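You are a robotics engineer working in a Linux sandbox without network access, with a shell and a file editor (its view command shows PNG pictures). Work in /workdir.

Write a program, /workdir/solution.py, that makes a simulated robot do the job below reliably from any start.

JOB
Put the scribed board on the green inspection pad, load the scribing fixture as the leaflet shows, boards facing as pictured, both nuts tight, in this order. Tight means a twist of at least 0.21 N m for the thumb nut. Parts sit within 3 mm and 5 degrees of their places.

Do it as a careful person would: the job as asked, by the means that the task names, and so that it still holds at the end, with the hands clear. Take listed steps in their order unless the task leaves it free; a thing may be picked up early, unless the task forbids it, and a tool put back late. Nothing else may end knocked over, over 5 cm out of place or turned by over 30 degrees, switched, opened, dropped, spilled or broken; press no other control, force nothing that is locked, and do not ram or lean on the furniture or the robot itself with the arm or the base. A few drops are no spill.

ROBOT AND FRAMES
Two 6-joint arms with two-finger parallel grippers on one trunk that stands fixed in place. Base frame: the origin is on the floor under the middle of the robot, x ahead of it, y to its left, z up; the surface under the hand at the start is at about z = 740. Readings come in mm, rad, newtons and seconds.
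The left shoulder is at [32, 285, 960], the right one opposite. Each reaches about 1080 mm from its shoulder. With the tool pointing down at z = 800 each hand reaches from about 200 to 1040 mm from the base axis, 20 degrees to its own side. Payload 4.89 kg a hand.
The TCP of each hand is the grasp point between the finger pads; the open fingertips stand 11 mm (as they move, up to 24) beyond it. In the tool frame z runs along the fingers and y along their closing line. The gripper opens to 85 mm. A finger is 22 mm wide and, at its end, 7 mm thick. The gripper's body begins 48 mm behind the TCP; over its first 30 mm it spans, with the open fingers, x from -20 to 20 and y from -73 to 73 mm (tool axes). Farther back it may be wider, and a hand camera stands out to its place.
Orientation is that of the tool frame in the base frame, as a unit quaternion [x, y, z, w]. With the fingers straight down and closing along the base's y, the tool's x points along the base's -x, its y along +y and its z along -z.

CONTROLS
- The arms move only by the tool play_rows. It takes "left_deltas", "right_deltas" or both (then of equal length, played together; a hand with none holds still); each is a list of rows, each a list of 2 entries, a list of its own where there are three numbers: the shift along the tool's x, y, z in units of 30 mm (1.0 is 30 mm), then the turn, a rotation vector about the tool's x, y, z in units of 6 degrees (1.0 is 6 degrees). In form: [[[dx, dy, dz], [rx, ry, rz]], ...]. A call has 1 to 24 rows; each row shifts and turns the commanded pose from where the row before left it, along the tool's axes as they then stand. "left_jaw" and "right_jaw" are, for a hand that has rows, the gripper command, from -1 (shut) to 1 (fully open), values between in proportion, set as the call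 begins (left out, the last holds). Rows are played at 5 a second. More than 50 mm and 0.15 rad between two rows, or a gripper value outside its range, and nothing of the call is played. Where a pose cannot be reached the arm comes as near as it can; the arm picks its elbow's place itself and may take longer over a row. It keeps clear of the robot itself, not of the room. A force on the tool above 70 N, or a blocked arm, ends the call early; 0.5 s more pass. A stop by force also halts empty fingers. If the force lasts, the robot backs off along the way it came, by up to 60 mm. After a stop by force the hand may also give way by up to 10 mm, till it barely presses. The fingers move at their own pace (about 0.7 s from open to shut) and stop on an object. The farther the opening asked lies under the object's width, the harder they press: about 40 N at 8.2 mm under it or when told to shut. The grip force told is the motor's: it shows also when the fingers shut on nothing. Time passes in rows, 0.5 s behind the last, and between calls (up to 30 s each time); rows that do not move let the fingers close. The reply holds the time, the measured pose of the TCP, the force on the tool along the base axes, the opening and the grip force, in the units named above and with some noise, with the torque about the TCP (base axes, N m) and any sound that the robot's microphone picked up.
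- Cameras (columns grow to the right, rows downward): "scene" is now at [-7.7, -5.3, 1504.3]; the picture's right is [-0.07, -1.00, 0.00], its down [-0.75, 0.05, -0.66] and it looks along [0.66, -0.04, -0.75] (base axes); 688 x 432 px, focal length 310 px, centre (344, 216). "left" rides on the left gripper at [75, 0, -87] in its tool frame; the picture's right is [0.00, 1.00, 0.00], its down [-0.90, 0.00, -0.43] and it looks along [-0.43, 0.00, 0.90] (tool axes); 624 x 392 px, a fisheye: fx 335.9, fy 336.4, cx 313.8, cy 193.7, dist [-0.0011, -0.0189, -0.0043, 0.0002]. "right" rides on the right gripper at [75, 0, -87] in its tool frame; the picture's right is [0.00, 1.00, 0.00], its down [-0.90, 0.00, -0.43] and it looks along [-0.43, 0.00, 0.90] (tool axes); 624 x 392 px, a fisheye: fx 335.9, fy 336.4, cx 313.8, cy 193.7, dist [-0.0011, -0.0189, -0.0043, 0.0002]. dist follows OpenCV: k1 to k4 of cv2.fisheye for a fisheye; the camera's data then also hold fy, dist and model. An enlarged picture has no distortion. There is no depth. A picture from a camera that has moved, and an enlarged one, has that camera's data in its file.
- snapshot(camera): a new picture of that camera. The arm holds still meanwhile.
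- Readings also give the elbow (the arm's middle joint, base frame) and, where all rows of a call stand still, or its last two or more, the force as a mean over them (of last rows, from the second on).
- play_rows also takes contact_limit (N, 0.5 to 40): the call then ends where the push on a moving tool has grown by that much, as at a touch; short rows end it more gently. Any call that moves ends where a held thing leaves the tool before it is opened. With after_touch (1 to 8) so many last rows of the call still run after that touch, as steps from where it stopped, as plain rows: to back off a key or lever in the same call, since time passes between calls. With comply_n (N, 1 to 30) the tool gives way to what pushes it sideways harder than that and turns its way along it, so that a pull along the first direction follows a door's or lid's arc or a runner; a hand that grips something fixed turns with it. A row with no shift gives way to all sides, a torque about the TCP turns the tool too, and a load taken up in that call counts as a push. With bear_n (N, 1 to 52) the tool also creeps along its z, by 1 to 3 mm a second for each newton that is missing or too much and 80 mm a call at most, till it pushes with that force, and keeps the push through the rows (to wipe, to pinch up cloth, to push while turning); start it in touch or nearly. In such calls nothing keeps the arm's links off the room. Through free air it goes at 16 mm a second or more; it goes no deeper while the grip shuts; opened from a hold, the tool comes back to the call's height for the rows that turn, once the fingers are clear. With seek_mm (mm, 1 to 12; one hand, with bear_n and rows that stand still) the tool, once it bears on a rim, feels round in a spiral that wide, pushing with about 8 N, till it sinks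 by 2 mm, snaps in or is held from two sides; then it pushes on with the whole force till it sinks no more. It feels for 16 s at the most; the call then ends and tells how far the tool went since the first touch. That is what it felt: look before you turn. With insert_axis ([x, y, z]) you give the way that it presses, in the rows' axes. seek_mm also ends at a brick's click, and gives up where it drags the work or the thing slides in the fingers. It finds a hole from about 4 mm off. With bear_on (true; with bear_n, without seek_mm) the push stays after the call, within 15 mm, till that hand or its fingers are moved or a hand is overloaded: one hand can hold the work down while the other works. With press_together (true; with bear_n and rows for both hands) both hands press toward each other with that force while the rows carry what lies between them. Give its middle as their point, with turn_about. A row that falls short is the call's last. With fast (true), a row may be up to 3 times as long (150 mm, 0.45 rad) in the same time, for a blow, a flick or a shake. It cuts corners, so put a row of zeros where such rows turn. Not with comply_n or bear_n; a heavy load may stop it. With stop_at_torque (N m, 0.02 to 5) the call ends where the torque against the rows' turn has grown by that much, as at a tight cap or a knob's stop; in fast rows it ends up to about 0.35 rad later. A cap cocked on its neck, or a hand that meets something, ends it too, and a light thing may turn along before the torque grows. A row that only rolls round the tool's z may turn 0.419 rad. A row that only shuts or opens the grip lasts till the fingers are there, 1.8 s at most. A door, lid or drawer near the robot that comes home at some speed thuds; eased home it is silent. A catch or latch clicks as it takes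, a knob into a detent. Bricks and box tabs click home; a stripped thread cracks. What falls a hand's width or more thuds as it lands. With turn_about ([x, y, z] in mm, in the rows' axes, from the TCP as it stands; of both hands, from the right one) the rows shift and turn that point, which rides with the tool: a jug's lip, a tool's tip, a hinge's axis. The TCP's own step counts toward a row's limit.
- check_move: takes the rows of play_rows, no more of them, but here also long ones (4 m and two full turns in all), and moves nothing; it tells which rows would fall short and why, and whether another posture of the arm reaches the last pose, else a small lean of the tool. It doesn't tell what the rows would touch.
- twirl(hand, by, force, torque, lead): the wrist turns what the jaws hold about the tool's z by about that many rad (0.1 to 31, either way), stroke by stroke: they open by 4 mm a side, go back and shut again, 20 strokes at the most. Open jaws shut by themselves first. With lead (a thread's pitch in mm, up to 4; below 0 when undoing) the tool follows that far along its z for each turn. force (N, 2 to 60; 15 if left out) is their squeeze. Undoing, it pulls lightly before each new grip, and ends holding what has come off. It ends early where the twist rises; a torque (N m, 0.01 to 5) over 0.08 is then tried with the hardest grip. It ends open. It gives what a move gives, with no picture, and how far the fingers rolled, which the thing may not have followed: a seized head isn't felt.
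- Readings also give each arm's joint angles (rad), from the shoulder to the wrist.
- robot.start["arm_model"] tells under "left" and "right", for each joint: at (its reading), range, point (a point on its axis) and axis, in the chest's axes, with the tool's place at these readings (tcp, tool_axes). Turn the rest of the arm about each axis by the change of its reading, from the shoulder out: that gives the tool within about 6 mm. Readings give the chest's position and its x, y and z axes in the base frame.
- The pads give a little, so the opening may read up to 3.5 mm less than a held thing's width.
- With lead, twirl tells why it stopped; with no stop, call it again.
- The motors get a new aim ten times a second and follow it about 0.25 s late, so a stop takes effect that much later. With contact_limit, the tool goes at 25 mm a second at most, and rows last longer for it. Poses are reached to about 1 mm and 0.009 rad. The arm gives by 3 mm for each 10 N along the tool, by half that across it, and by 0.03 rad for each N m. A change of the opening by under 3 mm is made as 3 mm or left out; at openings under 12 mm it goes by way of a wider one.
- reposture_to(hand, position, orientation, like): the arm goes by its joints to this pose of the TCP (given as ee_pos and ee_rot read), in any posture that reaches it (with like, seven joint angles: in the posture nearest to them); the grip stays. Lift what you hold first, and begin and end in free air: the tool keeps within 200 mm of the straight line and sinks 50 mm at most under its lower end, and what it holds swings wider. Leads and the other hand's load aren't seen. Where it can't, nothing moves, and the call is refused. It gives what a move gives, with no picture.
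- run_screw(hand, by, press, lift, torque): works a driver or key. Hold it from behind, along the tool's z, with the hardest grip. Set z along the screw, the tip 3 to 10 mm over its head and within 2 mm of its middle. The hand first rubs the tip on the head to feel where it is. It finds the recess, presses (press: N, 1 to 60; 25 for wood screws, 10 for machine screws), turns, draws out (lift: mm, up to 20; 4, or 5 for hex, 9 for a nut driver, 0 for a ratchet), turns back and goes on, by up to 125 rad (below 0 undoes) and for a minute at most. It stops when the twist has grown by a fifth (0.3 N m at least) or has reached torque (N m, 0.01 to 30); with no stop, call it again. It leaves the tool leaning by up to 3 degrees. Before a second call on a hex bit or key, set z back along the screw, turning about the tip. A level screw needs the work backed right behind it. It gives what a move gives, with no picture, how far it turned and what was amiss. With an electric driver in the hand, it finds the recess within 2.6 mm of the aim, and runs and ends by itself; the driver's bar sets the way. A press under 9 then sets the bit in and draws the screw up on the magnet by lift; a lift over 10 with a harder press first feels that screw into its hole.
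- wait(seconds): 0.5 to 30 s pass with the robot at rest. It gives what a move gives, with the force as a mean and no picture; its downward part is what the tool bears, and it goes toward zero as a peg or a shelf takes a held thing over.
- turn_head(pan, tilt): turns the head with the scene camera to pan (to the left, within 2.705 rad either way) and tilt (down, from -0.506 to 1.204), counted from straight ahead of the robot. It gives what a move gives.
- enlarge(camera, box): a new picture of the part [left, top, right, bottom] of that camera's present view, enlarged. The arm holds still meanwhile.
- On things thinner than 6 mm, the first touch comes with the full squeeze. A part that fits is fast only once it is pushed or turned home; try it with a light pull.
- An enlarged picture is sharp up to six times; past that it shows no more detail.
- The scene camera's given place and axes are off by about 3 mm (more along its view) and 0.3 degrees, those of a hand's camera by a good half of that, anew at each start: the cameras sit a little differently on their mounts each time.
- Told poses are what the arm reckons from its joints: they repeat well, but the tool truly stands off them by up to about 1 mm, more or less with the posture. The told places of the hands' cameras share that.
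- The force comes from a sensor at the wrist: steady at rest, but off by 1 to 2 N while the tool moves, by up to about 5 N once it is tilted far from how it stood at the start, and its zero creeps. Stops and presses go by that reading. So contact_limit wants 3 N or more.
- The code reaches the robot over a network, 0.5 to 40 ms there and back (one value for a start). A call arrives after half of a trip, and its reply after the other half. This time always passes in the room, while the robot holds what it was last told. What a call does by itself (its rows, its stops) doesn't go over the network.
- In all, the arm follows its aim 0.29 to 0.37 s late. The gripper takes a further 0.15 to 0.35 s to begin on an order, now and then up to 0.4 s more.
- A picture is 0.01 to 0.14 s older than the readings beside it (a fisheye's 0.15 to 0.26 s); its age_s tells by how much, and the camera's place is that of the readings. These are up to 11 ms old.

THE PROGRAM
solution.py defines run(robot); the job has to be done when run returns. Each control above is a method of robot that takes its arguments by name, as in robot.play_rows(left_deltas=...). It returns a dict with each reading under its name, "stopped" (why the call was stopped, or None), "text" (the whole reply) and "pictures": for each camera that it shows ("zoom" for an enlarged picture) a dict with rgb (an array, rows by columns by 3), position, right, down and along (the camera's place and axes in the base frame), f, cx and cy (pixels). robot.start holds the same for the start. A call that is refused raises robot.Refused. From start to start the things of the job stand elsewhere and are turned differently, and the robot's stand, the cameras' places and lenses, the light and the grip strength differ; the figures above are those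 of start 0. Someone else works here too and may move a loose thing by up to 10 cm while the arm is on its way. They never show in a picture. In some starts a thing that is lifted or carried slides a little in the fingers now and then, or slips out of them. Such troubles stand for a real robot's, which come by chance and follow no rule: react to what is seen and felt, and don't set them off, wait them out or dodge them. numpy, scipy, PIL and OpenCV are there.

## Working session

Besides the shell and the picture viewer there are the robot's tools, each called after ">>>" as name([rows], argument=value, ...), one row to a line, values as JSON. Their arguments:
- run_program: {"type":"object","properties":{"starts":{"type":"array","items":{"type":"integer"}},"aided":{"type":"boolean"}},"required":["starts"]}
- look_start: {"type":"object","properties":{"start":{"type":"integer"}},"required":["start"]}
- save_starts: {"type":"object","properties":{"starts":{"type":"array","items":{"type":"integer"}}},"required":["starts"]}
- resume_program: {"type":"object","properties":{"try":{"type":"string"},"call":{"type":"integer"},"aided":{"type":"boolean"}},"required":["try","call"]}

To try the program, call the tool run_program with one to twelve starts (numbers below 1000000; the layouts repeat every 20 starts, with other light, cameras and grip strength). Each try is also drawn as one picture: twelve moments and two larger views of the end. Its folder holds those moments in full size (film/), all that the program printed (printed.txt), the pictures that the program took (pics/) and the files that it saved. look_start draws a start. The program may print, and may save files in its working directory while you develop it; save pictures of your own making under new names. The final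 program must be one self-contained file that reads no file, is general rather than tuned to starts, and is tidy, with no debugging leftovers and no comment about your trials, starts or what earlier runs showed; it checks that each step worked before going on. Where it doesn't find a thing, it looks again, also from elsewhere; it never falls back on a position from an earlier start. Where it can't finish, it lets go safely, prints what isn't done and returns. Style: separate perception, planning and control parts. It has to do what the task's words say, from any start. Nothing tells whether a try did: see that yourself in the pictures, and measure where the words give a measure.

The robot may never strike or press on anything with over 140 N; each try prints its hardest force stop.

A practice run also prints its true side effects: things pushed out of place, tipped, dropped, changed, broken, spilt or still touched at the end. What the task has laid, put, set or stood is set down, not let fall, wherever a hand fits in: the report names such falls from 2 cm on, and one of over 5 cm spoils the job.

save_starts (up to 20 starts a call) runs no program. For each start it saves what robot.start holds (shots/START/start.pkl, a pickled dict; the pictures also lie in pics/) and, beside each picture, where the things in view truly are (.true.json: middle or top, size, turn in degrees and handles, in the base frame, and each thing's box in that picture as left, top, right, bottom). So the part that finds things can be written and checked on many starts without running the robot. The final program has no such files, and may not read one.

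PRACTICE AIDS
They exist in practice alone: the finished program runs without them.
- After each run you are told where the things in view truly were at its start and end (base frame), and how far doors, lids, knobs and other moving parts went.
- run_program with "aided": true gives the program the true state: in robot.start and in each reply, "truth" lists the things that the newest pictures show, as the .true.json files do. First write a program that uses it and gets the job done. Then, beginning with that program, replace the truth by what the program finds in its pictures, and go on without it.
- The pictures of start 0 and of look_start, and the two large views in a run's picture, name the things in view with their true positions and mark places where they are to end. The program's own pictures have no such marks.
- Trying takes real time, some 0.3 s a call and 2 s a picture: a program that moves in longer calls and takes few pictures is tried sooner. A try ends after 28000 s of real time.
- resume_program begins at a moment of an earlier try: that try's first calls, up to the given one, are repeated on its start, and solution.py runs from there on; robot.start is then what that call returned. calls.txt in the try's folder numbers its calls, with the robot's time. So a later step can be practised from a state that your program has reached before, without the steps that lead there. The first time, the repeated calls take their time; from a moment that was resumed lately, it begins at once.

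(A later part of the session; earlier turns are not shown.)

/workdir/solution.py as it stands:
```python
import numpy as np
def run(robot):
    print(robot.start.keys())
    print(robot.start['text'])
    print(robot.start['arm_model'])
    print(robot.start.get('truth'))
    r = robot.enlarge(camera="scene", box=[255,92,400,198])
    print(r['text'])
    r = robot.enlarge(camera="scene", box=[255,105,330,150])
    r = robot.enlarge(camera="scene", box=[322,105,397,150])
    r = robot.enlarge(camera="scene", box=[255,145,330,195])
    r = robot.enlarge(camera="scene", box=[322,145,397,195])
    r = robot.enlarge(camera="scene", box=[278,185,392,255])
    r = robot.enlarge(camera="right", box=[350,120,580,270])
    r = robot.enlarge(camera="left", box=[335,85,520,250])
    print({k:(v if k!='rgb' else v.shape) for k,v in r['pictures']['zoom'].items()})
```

View /workdir/out/m0.png

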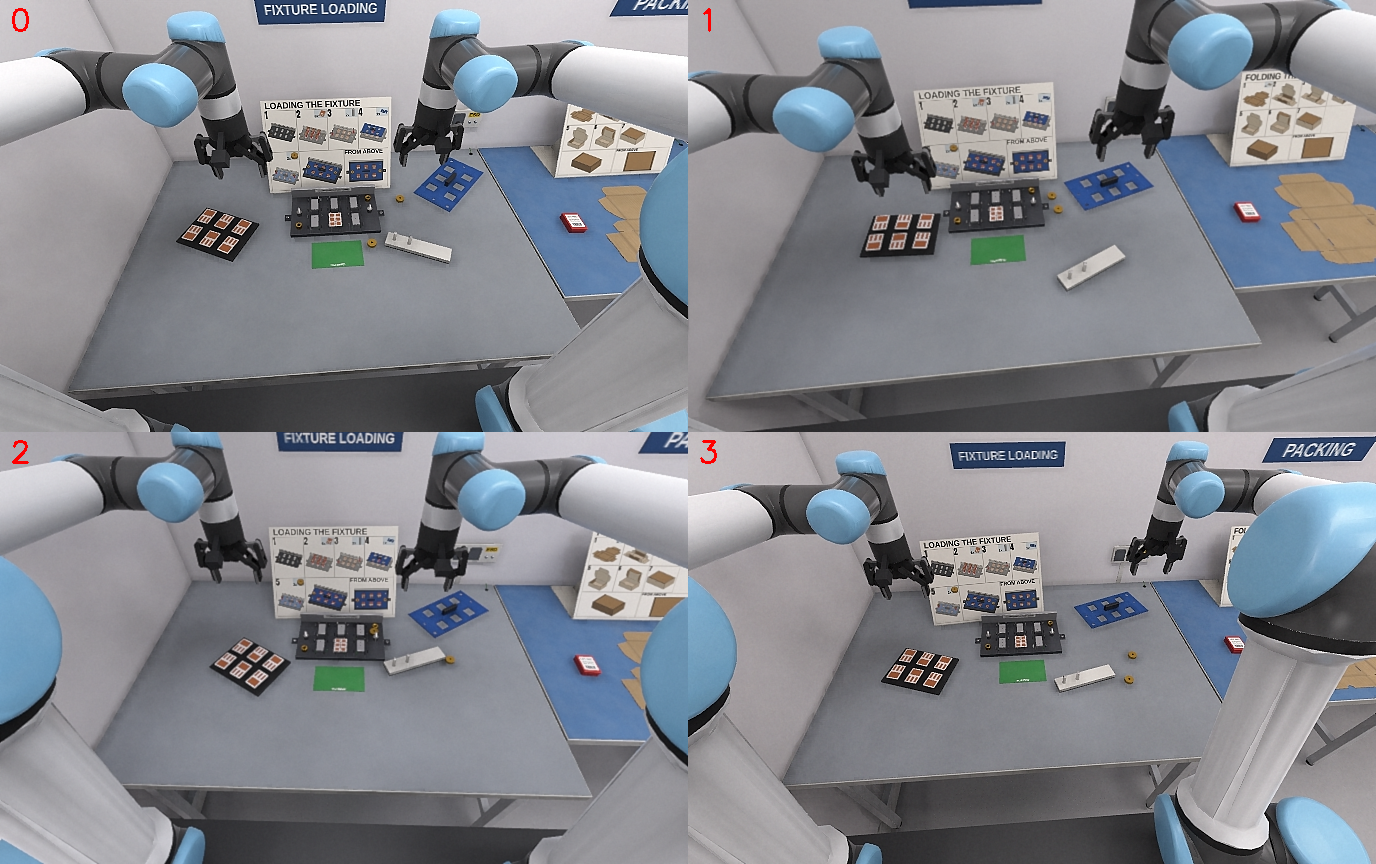

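View /workdir/out/m4.png

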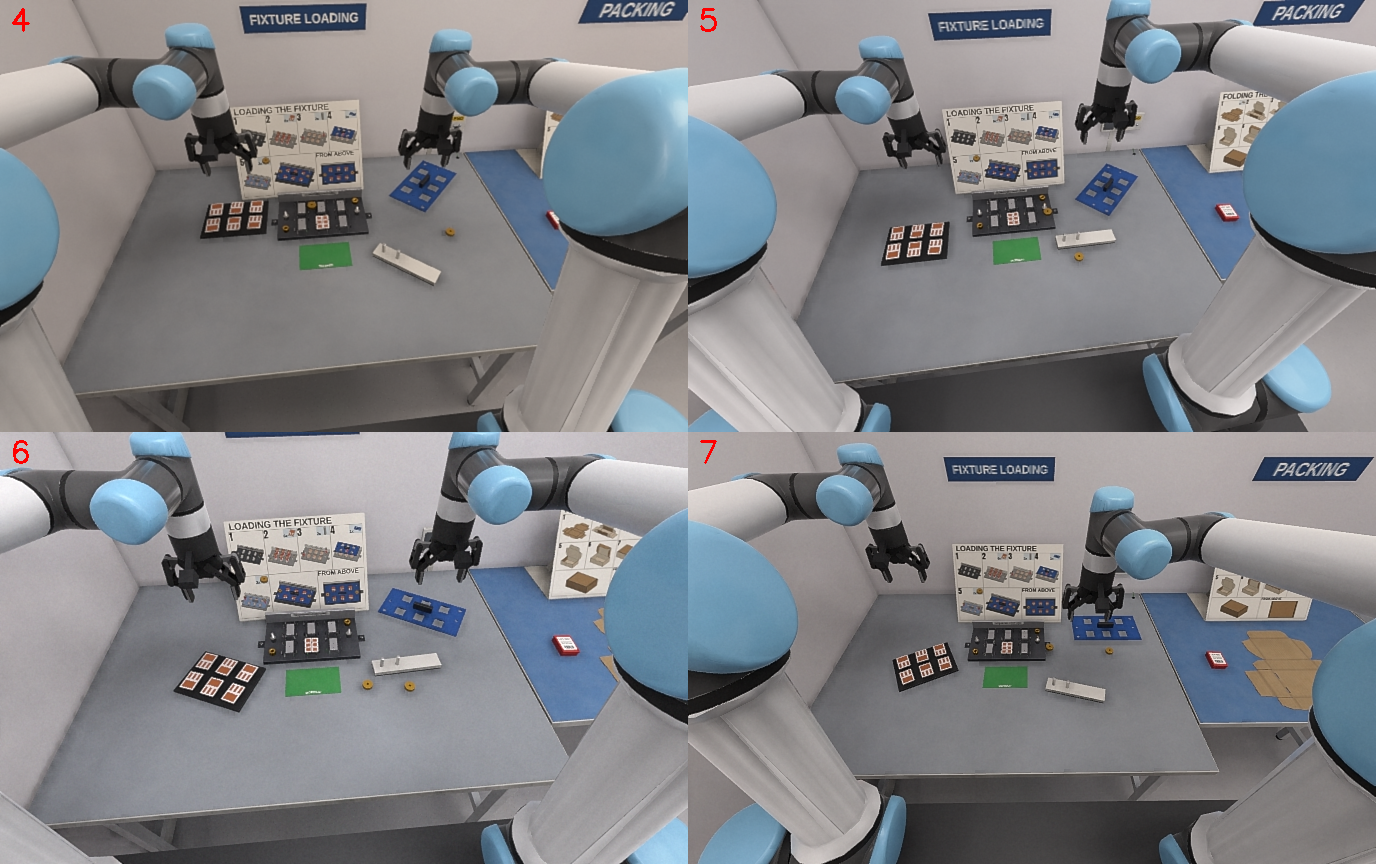

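View /workdir/out/m8.png

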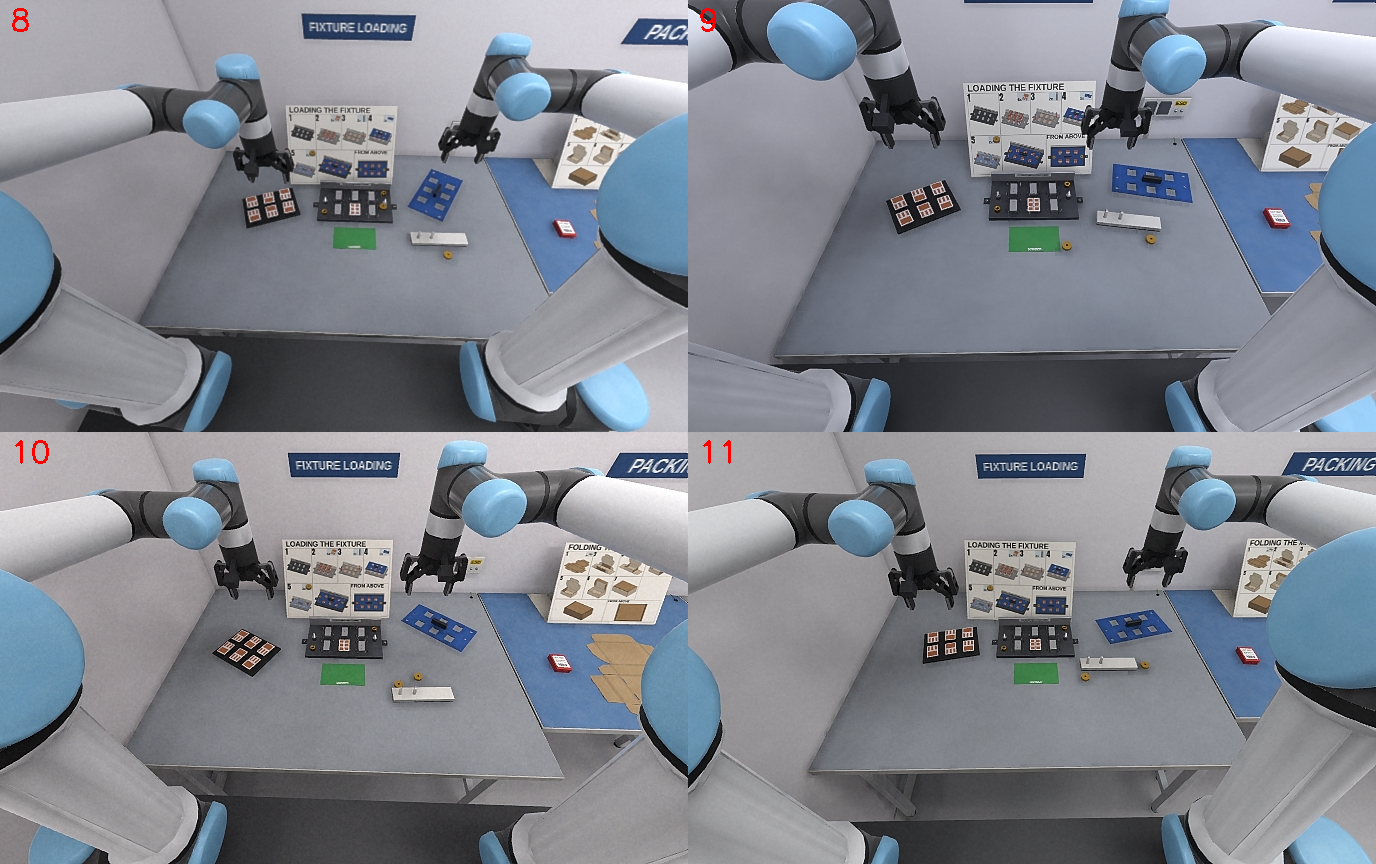

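View /workdir/out/m12.png

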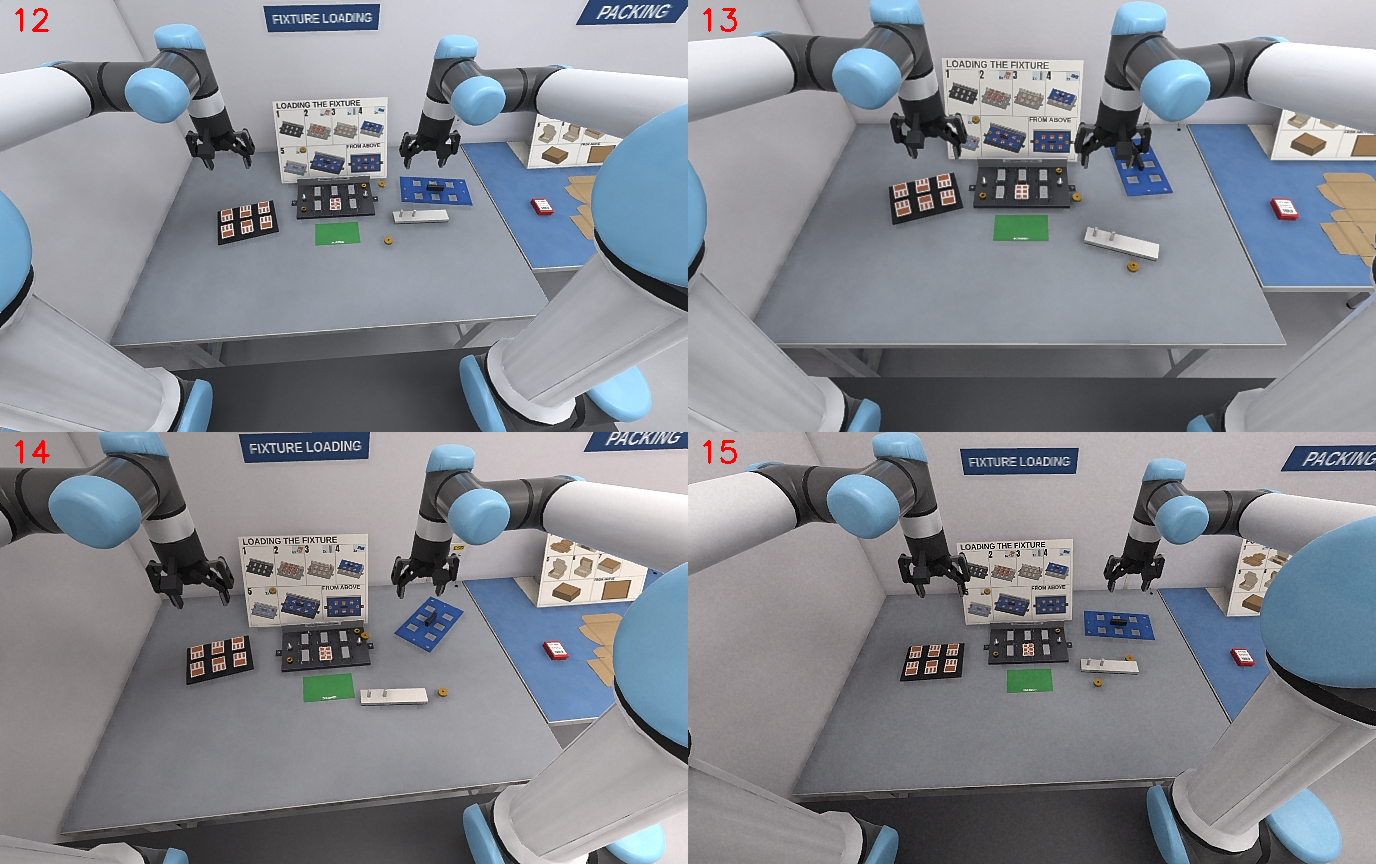

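View /workdir/out/m16.png

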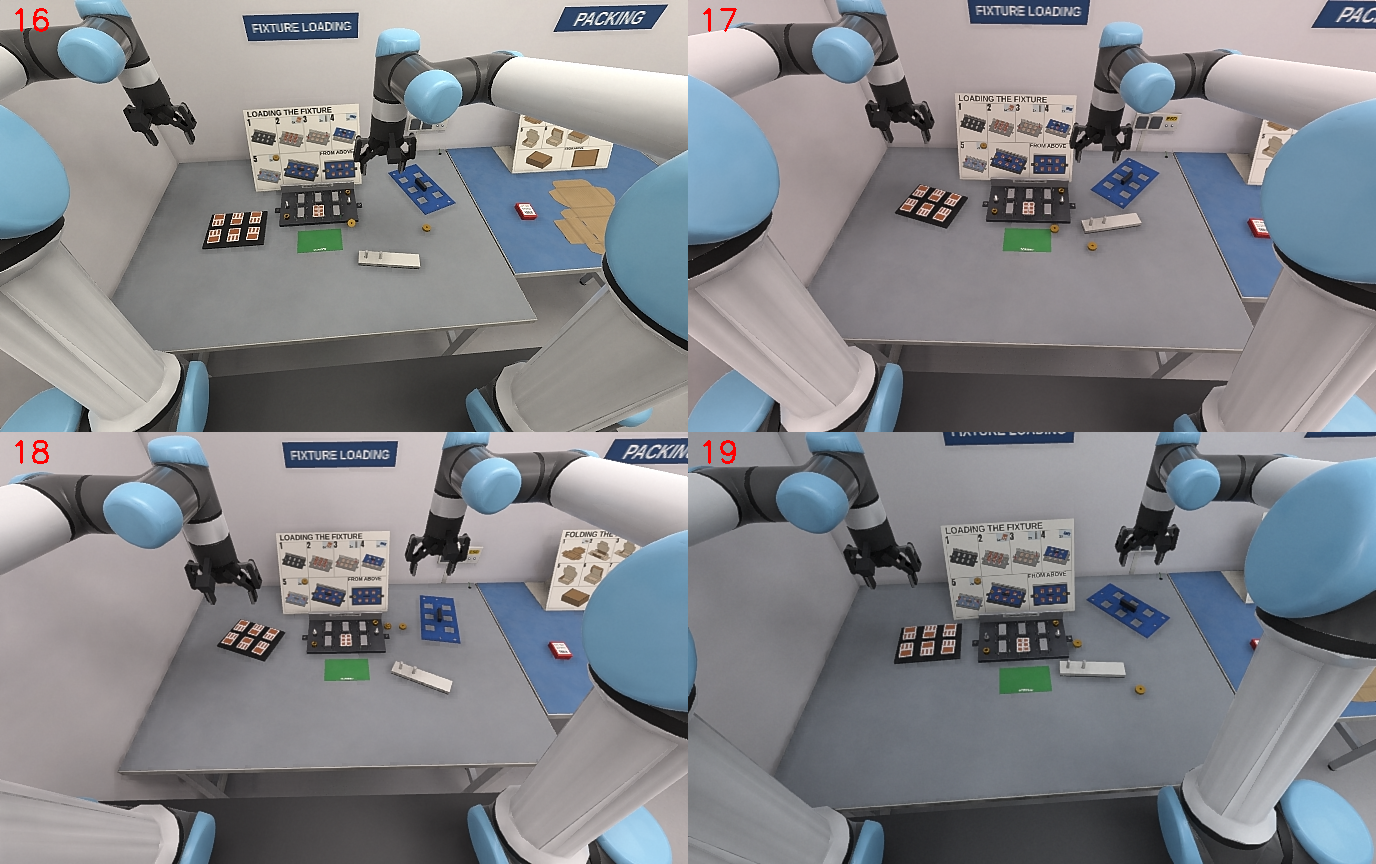

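```bash
cd /workdir; cat > dev/lib0.py <<'EOF'
import numpy as np, cv2, pickle, time
from scipy.spatial.transform import Rotation as Rot
np.set_printoptions(precision=2, suppress=True, linewidth=200)
def down(yaw_deg, pitch=0.0):
    return Rot.from_euler('z', yaw_deg, degrees=True)*Rot.from_quat([0,1,0,0])*Rot.from_euler('y', pitch, degrees=True)
class Arm:
    def __init__(s, robot, side):
        s.robot=robot; s.side=side; s.take(robot.start)
    def take(s, r):
        s.r=r; s.pos=np.array(r[s.side+'_ee_pos']); s.rot=Rot.from_quat(r[s.side+'_ee_rot']); s.q=np.array(r[s.side+'_joint angles'])
        s.force=np.array(r[s.side+'_wrist_force']); s.opening=r[s.side+'_opening']; s.torque=np.array(r[s.side+'_torque'])
        return r
    def rows(s, pos, rot, step=40, turn=0.12):
        d=np.array(pos)-s.pos; rv=(s.rot.inv()*rot).as_rotvec()
        n=int(max(1,np.ceil(np.linalg.norm(d)/step),np.ceil(np.linalg.norm(rv)/turn)))
        out=[]; R=s.rot
        for i in range(n):
            out.append([list(R.inv().apply(d/n)/30), list(rv/n/np.radians(6))])
            R=R*Rot.from_rotvec(rv/n)
        return out
    def play(s, rows, jaw=None, **kw):
        kw[s.side+'_deltas']=rows
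        if jaw is not None: kw[s.side+'_jaw']=jaw
        return s.take(s.robot.play_rows(**kw))
    def go(s, pos, rot, step=40, hold=1, **kw):
        rows=s.rows(pos,rot,step)+[[[0,0,0],[0,0,0]]]*hold
        for i in range(0,len(rows),24):
            r=s.play(rows[i:i+24], **kw)
            if r['stopped']: break
        print(s.side,'go',np.array(pos),'err',s.pos-pos,'rot err',np.degrees((s.rot*rot.inv()).as_rotvec()),'F',s.force,'open',s.opening,'t',r['time_s'],r['stopped'],'q',s.q)
        return r
EOF
cat > dev/e1.py <<'EOF'
def run(robot):
    L=Arm(robot,'left'); R=Arm(robot,'right')
    shots=[]
    def shot(a, box, name):
        t=time.time()
        r=robot.enlarge(camera=a.side, box=box); p=r['pictures']['zoom']
        shots.append((name,a.side,a.pos,a.rot.as_quat(),p)); print(name,p['rgb'].shape,p['f'],p['cx'],p['cy'],time.time()-t, list(r.keys()) if len(shots)==1 else '')
    r=R.go([660,-20,900],down(0)); print(r['text'], r['pictures'].keys())
    r=robot.snapshot(camera='right'); print(r['text'])
    shot(R,[100,20,524,290],'fix0')
    shot(R,[130,80,330,260],'fix0a')
    shot(R,[300,80,500,260],'fix0b')
    R.go([640,-20,830],down(0))
    shot(R,[200,60,424,290],'near')
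    R.go([660,-110,840],down(0))
    shot(R,[200,60,424,290],'near stud')
    R.go([700,-110,830],down(0))
    shot(R,[200,60,424,290],'near bush')
    R.go([620,-20,900],down(0,0))
    R.go([560,-20,820],down(0,-40))
    shot(R,[100,20,524,290],'side')
    shot(R,[250,60,380,200],'side')
    shot(R,[100,60,260,220],'side')
    R.go([560,-200,900],down(0))
    R.go([540,-210,850],down(0))
    shot(R,[200,60,424,290],'pins')
    R.go([480,-200,810],down(0,-40))
    shot(R,[150,20,524,290],'pins side')
    R.go([560,-200,900],down(0))
    R.go([794,-439,920],down(45))
    shot(R,[100,20,524,290],'mask')
    R.go([794,-439,920],down(-45))
    shot(R,[100,20,524,290],'mask')
    R.go([700,-533,840],down(45,-40))
    shot(R,[100,20,524,290],'mask side')
    L.go([617,343,900],down(-25))
    shot(L,[100,20,524,290],'feed')
    L.go([500,398,820],down(-25,-40))
    shot(L,[100,20,524,290],'feed side')
    pickle.dump(shots,open('shots.pkl','wb'))
EOF
cat dev/lib0.py dev/e1.py > solution.py
```

```text
(no output)
```

>>> run_program(starts=[0])

```text
start 0: the program ran to its end; ended at 32 s after 32 calls; force stops 0; side effects: none; picture: runs/003_start0/film.png
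truly, at the start (base frame, mm): scribed board middle [629.0, -20.0, 765.0], turned -90.0 degrees; green inspection pad top [515.0, -20.0, 742.0], turned 90.0 degrees; small copper board middle [677.0, 386.0, 759.0], turned -113.0 degrees; small copper board middle [650.0, 328.0, 759.0], turned 63.0 degrees; small copper board middle [623.0, 270.0, 759.0], turned -118.0 degrees; small copper board middle [611.0, 416.0, 759.0], turned 68.0 degrees; small copper board middle [585.0, 358.0, 759.0], turned -114.0 degrees; small copper board middle [558.0, 300.0, 759.0], turned 62.0 degrees; window mask middle [794.0, -439.0, 755.0], turned -45.0 degrees; locating pin middle [546.0, -193.0, 766.0], turned 66.0 degrees; locating pin middle [528.0, -234.0, 766.0], turned 66.0 degrees; thumb nut middle [719.0, -244.0, 747.0], turned -32.0 degrees; thumb nut middle [540.0, -125.0, 747.0], turned 10.0 degrees; pin holder middle [517.0, -259.0, 748.0], turned -114.0 degrees; feed plate middle [617.0, 343.0, 749.0], turned -115.0 degrees; leaflet middle [879.0, -12.0, 873.0], turned -90.0 degrees
truly, at the end (base frame, mm): scribed board middle [629.0, -20.0, 765.0], turned -90.0 degrees; green inspection pad top [515.0, -20.0, 742.0], turned 90.0 degrees; small copper board middle [677.0, 386.0, 759.0], turned -113.0 degrees; small copper board middle [650.0, 328.0, 759.0], turned 63.0 degrees; small copper board middle [623.0, 270.0, 759.0], turned -118.0 degrees; small copper board middle [611.0, 416.0, 759.0], turned 68.0 degrees; small copper board middle [585.0, 358.0, 759.0], turned -114.0 degrees; small copper board middle [558.0, 300.0, 759.0], turned 62.0 degrees; window mask middle [794.0, -439.0, 755.0], turned -45.0 degrees; locating pin middle [546.0, -193.0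, 766.0], turned 66.0 degrees; locating pin middle [528.0, -234.0, 766.0], turned 66.0 degrees; thumb nut middle [719.0, -244.0, 747.0], turned -32.0 degrees; thumb nut middle [540.0, -125.0, 747.0], turned 10.0 degrees; feed plate middle [617.0, 343.0, 749.0], turned -115.0 degrees; red board pack middle [575.0, -770.0, 750.0], turned -94.0 degrees; pin holder middle [517.0, -259.0, 748.0], turned -114.0 degrees
7 
right go [ 700 -110  830] err [0.  0.5 0.4] rot err [0.   0.11 0.  ] F [-0.3 -0.5 -0.1] open 85.1 t 6.5 None q [0.26 0.69 0.   1.46 2.15 1.57 0.26]
near bush (624, 624, 3) 836.8 317.1 366.9 0.5658566951751709 
right go [620 -20 900] err [-0.6 -0.9  0.3] rot err [0. 0. 0.] F [ 0.6 -0.2 -0.2] open 85.1 t 8.1 None q [0.42 0.56 0.   1.49 2.04 1.57 0.42]
right go [560 -20 820] err [0.8 0.  0.2] rot err [0.18 0.01 0.19] F [0.6 0.5 0.9] open 85.1 t 10.2 None q [0.6  0.64 0.   2.04 3.29 1.94 0.48]
side (624, 624, 3) 372.8 315.7 375.3 0.7326333522796631 
side (624, 624, 3) 1402.3 306.2 597.5 0.5529427528381348 
side (624, 624, 3) 978.1 782.0 511.3 0.5451819896697998 
right go [ 560 -200  900] err [-1.6  0.2 -0.4] rot err [ 0.11 -0.34  0.  ] F [-0.3 -0.1  0. ] open 85.1 t 12.4 None q [0.17 0.26 0.   1.94 2.2  1.57 0.17]
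right go [ 540 -210  850] err [0.8 0.3 0.6] rot err [-0.34  0.11  0.  ] F [ 0.2 -0.3  0.2] open 85.1 t 13.7 None q [0.15 0.3  0.   2.04 2.34 1.58 0.15]
pins (624, 624, 3) 836.8 317.1 366.9 0.5668213367462158 
right go [ 480 -200  810] err [-0.3 -0.2 -0.4] rot err [ 0.15  0.01 -0.07] F [-0.1  0.   0.9] open 85.1 t 15.8 None q [0.29 0.54 0.   2.55 3.77 1.76 0.23]
pins side (624, 624, 3) 438.8 261.1 385.9 0.6966350078582764 
right go [ 560 -200  900] err [-0.5  0.3 -0.1] rot err [ 0.    0.   -0.11] F [-0.3 -0.4 -0.7] open 85.1 t 17.9 None q [0.17 0.26 0.   1.93 2.19 1.57 0.17]
right go [ 794 -439  920] err [ 0.  -0.6  0. ] rot err [-0.06 -0.15  0.13] F [-0.1 -0.3  0.2] open 85.1 t 20.5 None q [-0.21  0.64  0.    1.29  1.94  1.57 -1.  ]
mask (624, 624, 3) 372.8 315.7 375.3 0.5840749740600586 
right go [ 794 -439  920] err [ 0.1 -0.1  0.4] rot err [-0.04 -0.11 -0.13] F [ 0.1 -0.5 -0.8] open 85.1 t 24.2 None q [-0.21  0.64  0.    1.29  1.93  1.57  0.58]
mask (624, 624, 3) 372.8 315.7 375.3 0.6424779891967773 
right go [ 700 -533  840] err [0.1 0.2 0. ] rot err [-0.06 -0.03 -0.09] F [-0.2  0.4  0.1] open 85.1 t 28.1 None q [-0.63  0.55  0.    1.94  2.62  0.88 -1.37]
mask side (624, 624, 3) 372.8 315.7 375.3 0.6120932102203369 
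left go [617 343 900] err [-0.4  0.6  0. ] rot err [-0.25 -0.06  0.04] F [ 0.5 -0.2  0.2] open 85.1 t 30.2 None q [-0.11  0.29  0.    1.89  2.18  1.57 -0.54]
feed (624, 624, 3) 372.8 315.7 375.3 0.6654906272888184 
left go [500 398 820] err [ 0.2 -0.6  0.5] rot err [ 0.36  0.15 -0.2 ] F [ 0.1 -0.8 -0.1] open 85.1 t 32.2 None q [-0.6   0.36  0.    2.71  3.47  0.99 -0.92]
feed side (624, 624, 3) 372.8 315.7 375.3 0.5786521434783936
```

```bash
cd /workdir; head -60 runs/003_start0/printed.txt | cut -c1-400; ls runs/003_start0 runs/003_start0/pics; cat runs/003_start0/calls.txt | cut -c1-200 | head
```

```text
right go [660 -20 900] err [-0.5  0.6 -0.7] rot err [-0.11  0.11  0.  ] F [ 0.  -0.1  0. ] open 85.1 t 2.2 None q [0.4  0.63 0.   1.36 1.99 1.57 0.4 ]
time_s: 2.2
left_ee_pos: [529.2, 185.2, 1054.1]
left_ee_rot: [0.0, 1.0, 0.001, 0.0]
left_wrist_force: [0.1, 0.5, -0.2]
left_torque: [-0.1, 0.0, 0.02]
left_opening: 85.1
left_grasp_force: 0.0
left_joint angles: [0.206, 0.059, 0.0, 1.737, 1.796, 1.571, 0.206]
left_elbow: [83.0, 408.1, 1384.0]
right_ee_pos: [659.5, -19.4, 899.3]
right_ee_rot: [0.0, 1.0, -0.001, -0.001]
right_wrist_force: [0.0, -0.1, 0.0]
right_torque: [0.01, -0.01, 0.02]
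right_opening: 85.1
right_grasp_force: 0.0
right_joint angles: [0.401, 0.634, 0.0, 1.361, 1.993, 1.571, 0.401]
right_elbow: [289.1, -315.0, 1302.9]
right joints allow a turn about the tool's z of: [2.618, -3.316]
chest position: [-0.0, -0.0, 959.9]
chest axes: [[1.0, 0.0001, 0.0], [-0.0001, 1.0, 0.0001], [0.0, -0.0001, 1.0]]
head pan, tilt: [-0.068, 0.845] dict_keys([])
taken
fix0 (624, 624, 3) 372.8 315.7 375.3 0.6156187057495117 ['stopped', 'text', '1.11 times; it has an f, cx and cy of its own', 'pictures']
fix0a (624, 624, 3) 902.9 578.6 389.7 0.5733232498168945 
fix0b (624, 624, 3) 898.2 38.4 389.5 0.564518928527832 
right go [640 -20 830] err [ 0.1 -0.4  0.6] rot err [0. 0. 0.] F [ 0.3 -0.3  0.1] open 85.1 t 3.7 None q [0.41 0.68 0.   1.49 2.16 1.57 0.41]
near (624, 624, 3) 836.8 317.1 366.9 0.5803060531616211 
right go [ 660 -110  840] err [ 0.2 -0.4 -1.1] rot err [0. 0. 0.] F [-0.6  0.2 -0.1] open 85.1 t 5.2 None q [0.28 0.61 0.   1.58 2.19 1.57 0.28]
near stud (624, 624, 3) 836.8 317.1 366.9 0.6226072311401367 
right go [ 700 -110  830] err [0.  0.5 0.4] rot err [0.   0.11 0.  ] F [-0.3 -0.5 -0.1] open 85.1 t 6.5 None q [0.26 0.69 0.   1.46 2.15 1.57 0.26]
near bush (624, 624, 3) 836.8 317.1 366.9 0.5658566951751709 
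right go [620 -20 900] err [-0.6 -0.9  0.3] rot err [0. 0. 0.] F [ 0.6 -0.2 -0.2] open 85.1 t 8.1 None q [0.42 0.56 0.   1.49 2.04 1.57 0.42]
right go [560 -20 820] err [0.8 0.  0.2] rot err [0.18 0.01 0.19] F [0.6 0.5 0.9] open 85.1 t 10.2 None q [0.6  0.64 0.   2.04 3.29 1.94 0.48]
side (624, 624, 3) 372.8 315.7 375.3 0.7326333522796631 
side (624, 624, 3) 1402.3 306.2 597.5 0.5529427528381348 
side (624, 624, 3) 978.1 782.0 511.3 0.5451819896697998 
right go [ 560 -200  900] err [-1.6  0.2 -0.4] rot err [ 0.11 -0.34  0.  ] F [-0.3 -0.1  0. ] open 85.1 t 12.4 None q [0.17 0.26 0.   1.94 2.2  1.57 0.17]
right go [ 540 -210  850] err [0.8 0.3 0.6] rot err [-0.34  0.11  0.  ] F [ 0.2 -0.3  0.2] open 85.1 t 13.7 None q [0.15 0.3  0.   2.04 2.34 1.58 0.15]
pins (624, 624, 3) 836.8 317.1 366.9 0.5668213367462158 
right go [ 480 -200  810] err [-0.3 -0.2 -0.4] rot err [ 0.15  0.01 -0.07] F [-0.1  0.   0.9] open 85.1 t 15.8 None q [0.29 0.54 0.   2.55 3.77 1.76 0.23]
pins side (624, 624, 3) 438.8 261.1 385.9 0.6966350078582764 
right go [ 560 -200  900] err [-0.5  0.3 -0.1] rot err [ 0.    0.   -0.11] F [-0.3 -0.4 -0.7] open 85.1 t 17.9 None q [0.17 0.26 0.   1.93 2.19 1.57 0.17]
right go [ 794 -439  920] err [ 0.  -0.6  0. ] rot err [-0.06 -0.15  0.13] F [-0.1 -0.3  0.2] open 85.1 t 20.5 None q [-0.21  0.64  0.    1.29  1.94  1.57 -1.  ]
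mask (624, 624, 3) 372.8 315.7 375.3 0.5840749740600586 
right go [ 794 -439  920] err [ 0.1 -0.1  0.4] rot err [-0.04 -0.11 -0.13] F [ 0.1 -0.5 -0.8] open 85.1 t 24.2 None q [-0.21  0.64  0.    1.29  1.93  1.57  0.58]
mask (624, 624, 3) 372.8 315.7 375.3 0.6424779891967773 
right go [ 700 -533  840] err [0.1 0.2 0. ] rot err [-0.06 -0.03 -0.09] F [-0.2  0.4  0.1] open 85.1 t 28.1 None q [-0.63  0.55  0.    1.94  2.62  0.88 -1.37]
mask side (624, 624, 3) 372.8 315.7 375.3 0.6120932102203369 
left go [617 343 900] err [-0.4  0.6  0. ] rot err [-0.25 -0.06  0.04] F [ 0.5 -0.2  0.2] open 85.1 t 30.2 None q [-0.11  0.29  0.    1.89  2.18  1.57 -0.54]
feed (624, 624, 3) 372.8 315.7 375.3 0.6654906272888184 
left go [500 398 820] err [ 0.2 -0.6  0.5] rot err [ 0.36  0.15 -0.2 ] F [ 0.1 -0.8 -0.1] open 85.1 t 32.2 None q [-0.6   0.36  0.    2.71  3.47  0.99 -0.92]
feed side (624, 624, 3) 372.8 315.7 375.3 0.5786521434783936 
runs/003_start0:
calls.txt
film
film.png
pics
printed.txt
shots.pkl
solution.py

runs/003_start0/pics:
000_left.json
000_left.png
000_right.json
000_right.png
000_scene.json
000_scene.png
002_right.json
002_right.png
003_zoom.json
003_zoom.png
004_zoom.json
004_zoom.png
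005_zoom.json
005_zoom.png
007_zoom.json
007_zoom.png
010_zoom.json
010_zoom.png
012_zoom.json
012_zoom.png
016_zoom.json
016_zoom.png
017_zoom.json
017_zoom.png
018_zoom.json
018_zoom.png
021_zoom.json
021_zoom.png
024_zoom.json
024_zoom.png
027_zoom.json
027_zoom.png
030_zoom.json
030_zoom.png
032_zoom.json
032_zoom.png
035_zoom.json
035_zoom.png
037_zoom.json
037_zoom.png
1 2.2 s play_rows
2 2.3 s snapshot
3 2.3 s enlarge
4 2.4 s enlarge
5 2.4 s enlarge
6 3.7 s play_rows
7 3.7 s enlarge
8 5.2 s play_rows
9 5.2 s enlarge
10 6.5 s play_rows
```

```bash
cd /workdir; cat > dev/tile.py <<'EOF'
import sys, cv2, numpy as np
# usage: tile.py out cols size files...
out=sys.argv[1]; cols=int(sys.argv[2]); sz=int(sys.argv[3]); ims=[]
for f in sys.argv[4:]:
    im=cv2.imread(f); k=sz/im.shape[1]; im=cv2.resize(im,None,fx=k,fy=k,interpolation=cv2.INTER_AREA if k<1 else cv2.INTER_CUBIC)
    cv2.putText(im,f.split('/')[-1][:-4],(5,16),0,0.5,(0,255,255),1); ims.append(im)
H=max(i.shape[0] for i in ims); W=max(i.shape[1] for i in ims)
ims=[cv2.copyMakeBorder(i,0,H-i.shape[0],0,W-i.shape[1],0) for i in ims]
while len(ims)%cols: ims.append(ims[0]*0)
cv2.imwrite(out,np.vstack([np.hstack(ims[i:i+cols]) for i in range(0,len(ims),cols)]))
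EOF
P=runs/003_start0/pics; python3 dev/tile.py out/a.png 2 624 $P/003_zoom.png $P/007_zoom.png $P/010_zoom.png $P/012_zoom.png;  python3 dev/tile.py out/b.png 2 624 $P/016_zoom.png $P/017_zoom.png $P/018_zoom.png $P/021_zoom.png; python3 dev/tile.py out/c.png 2 624 $P/024_zoom.png $P/027_zoom.png $P/032_zoom.png $P/037_zoom.png
```

```text
(no output)
```

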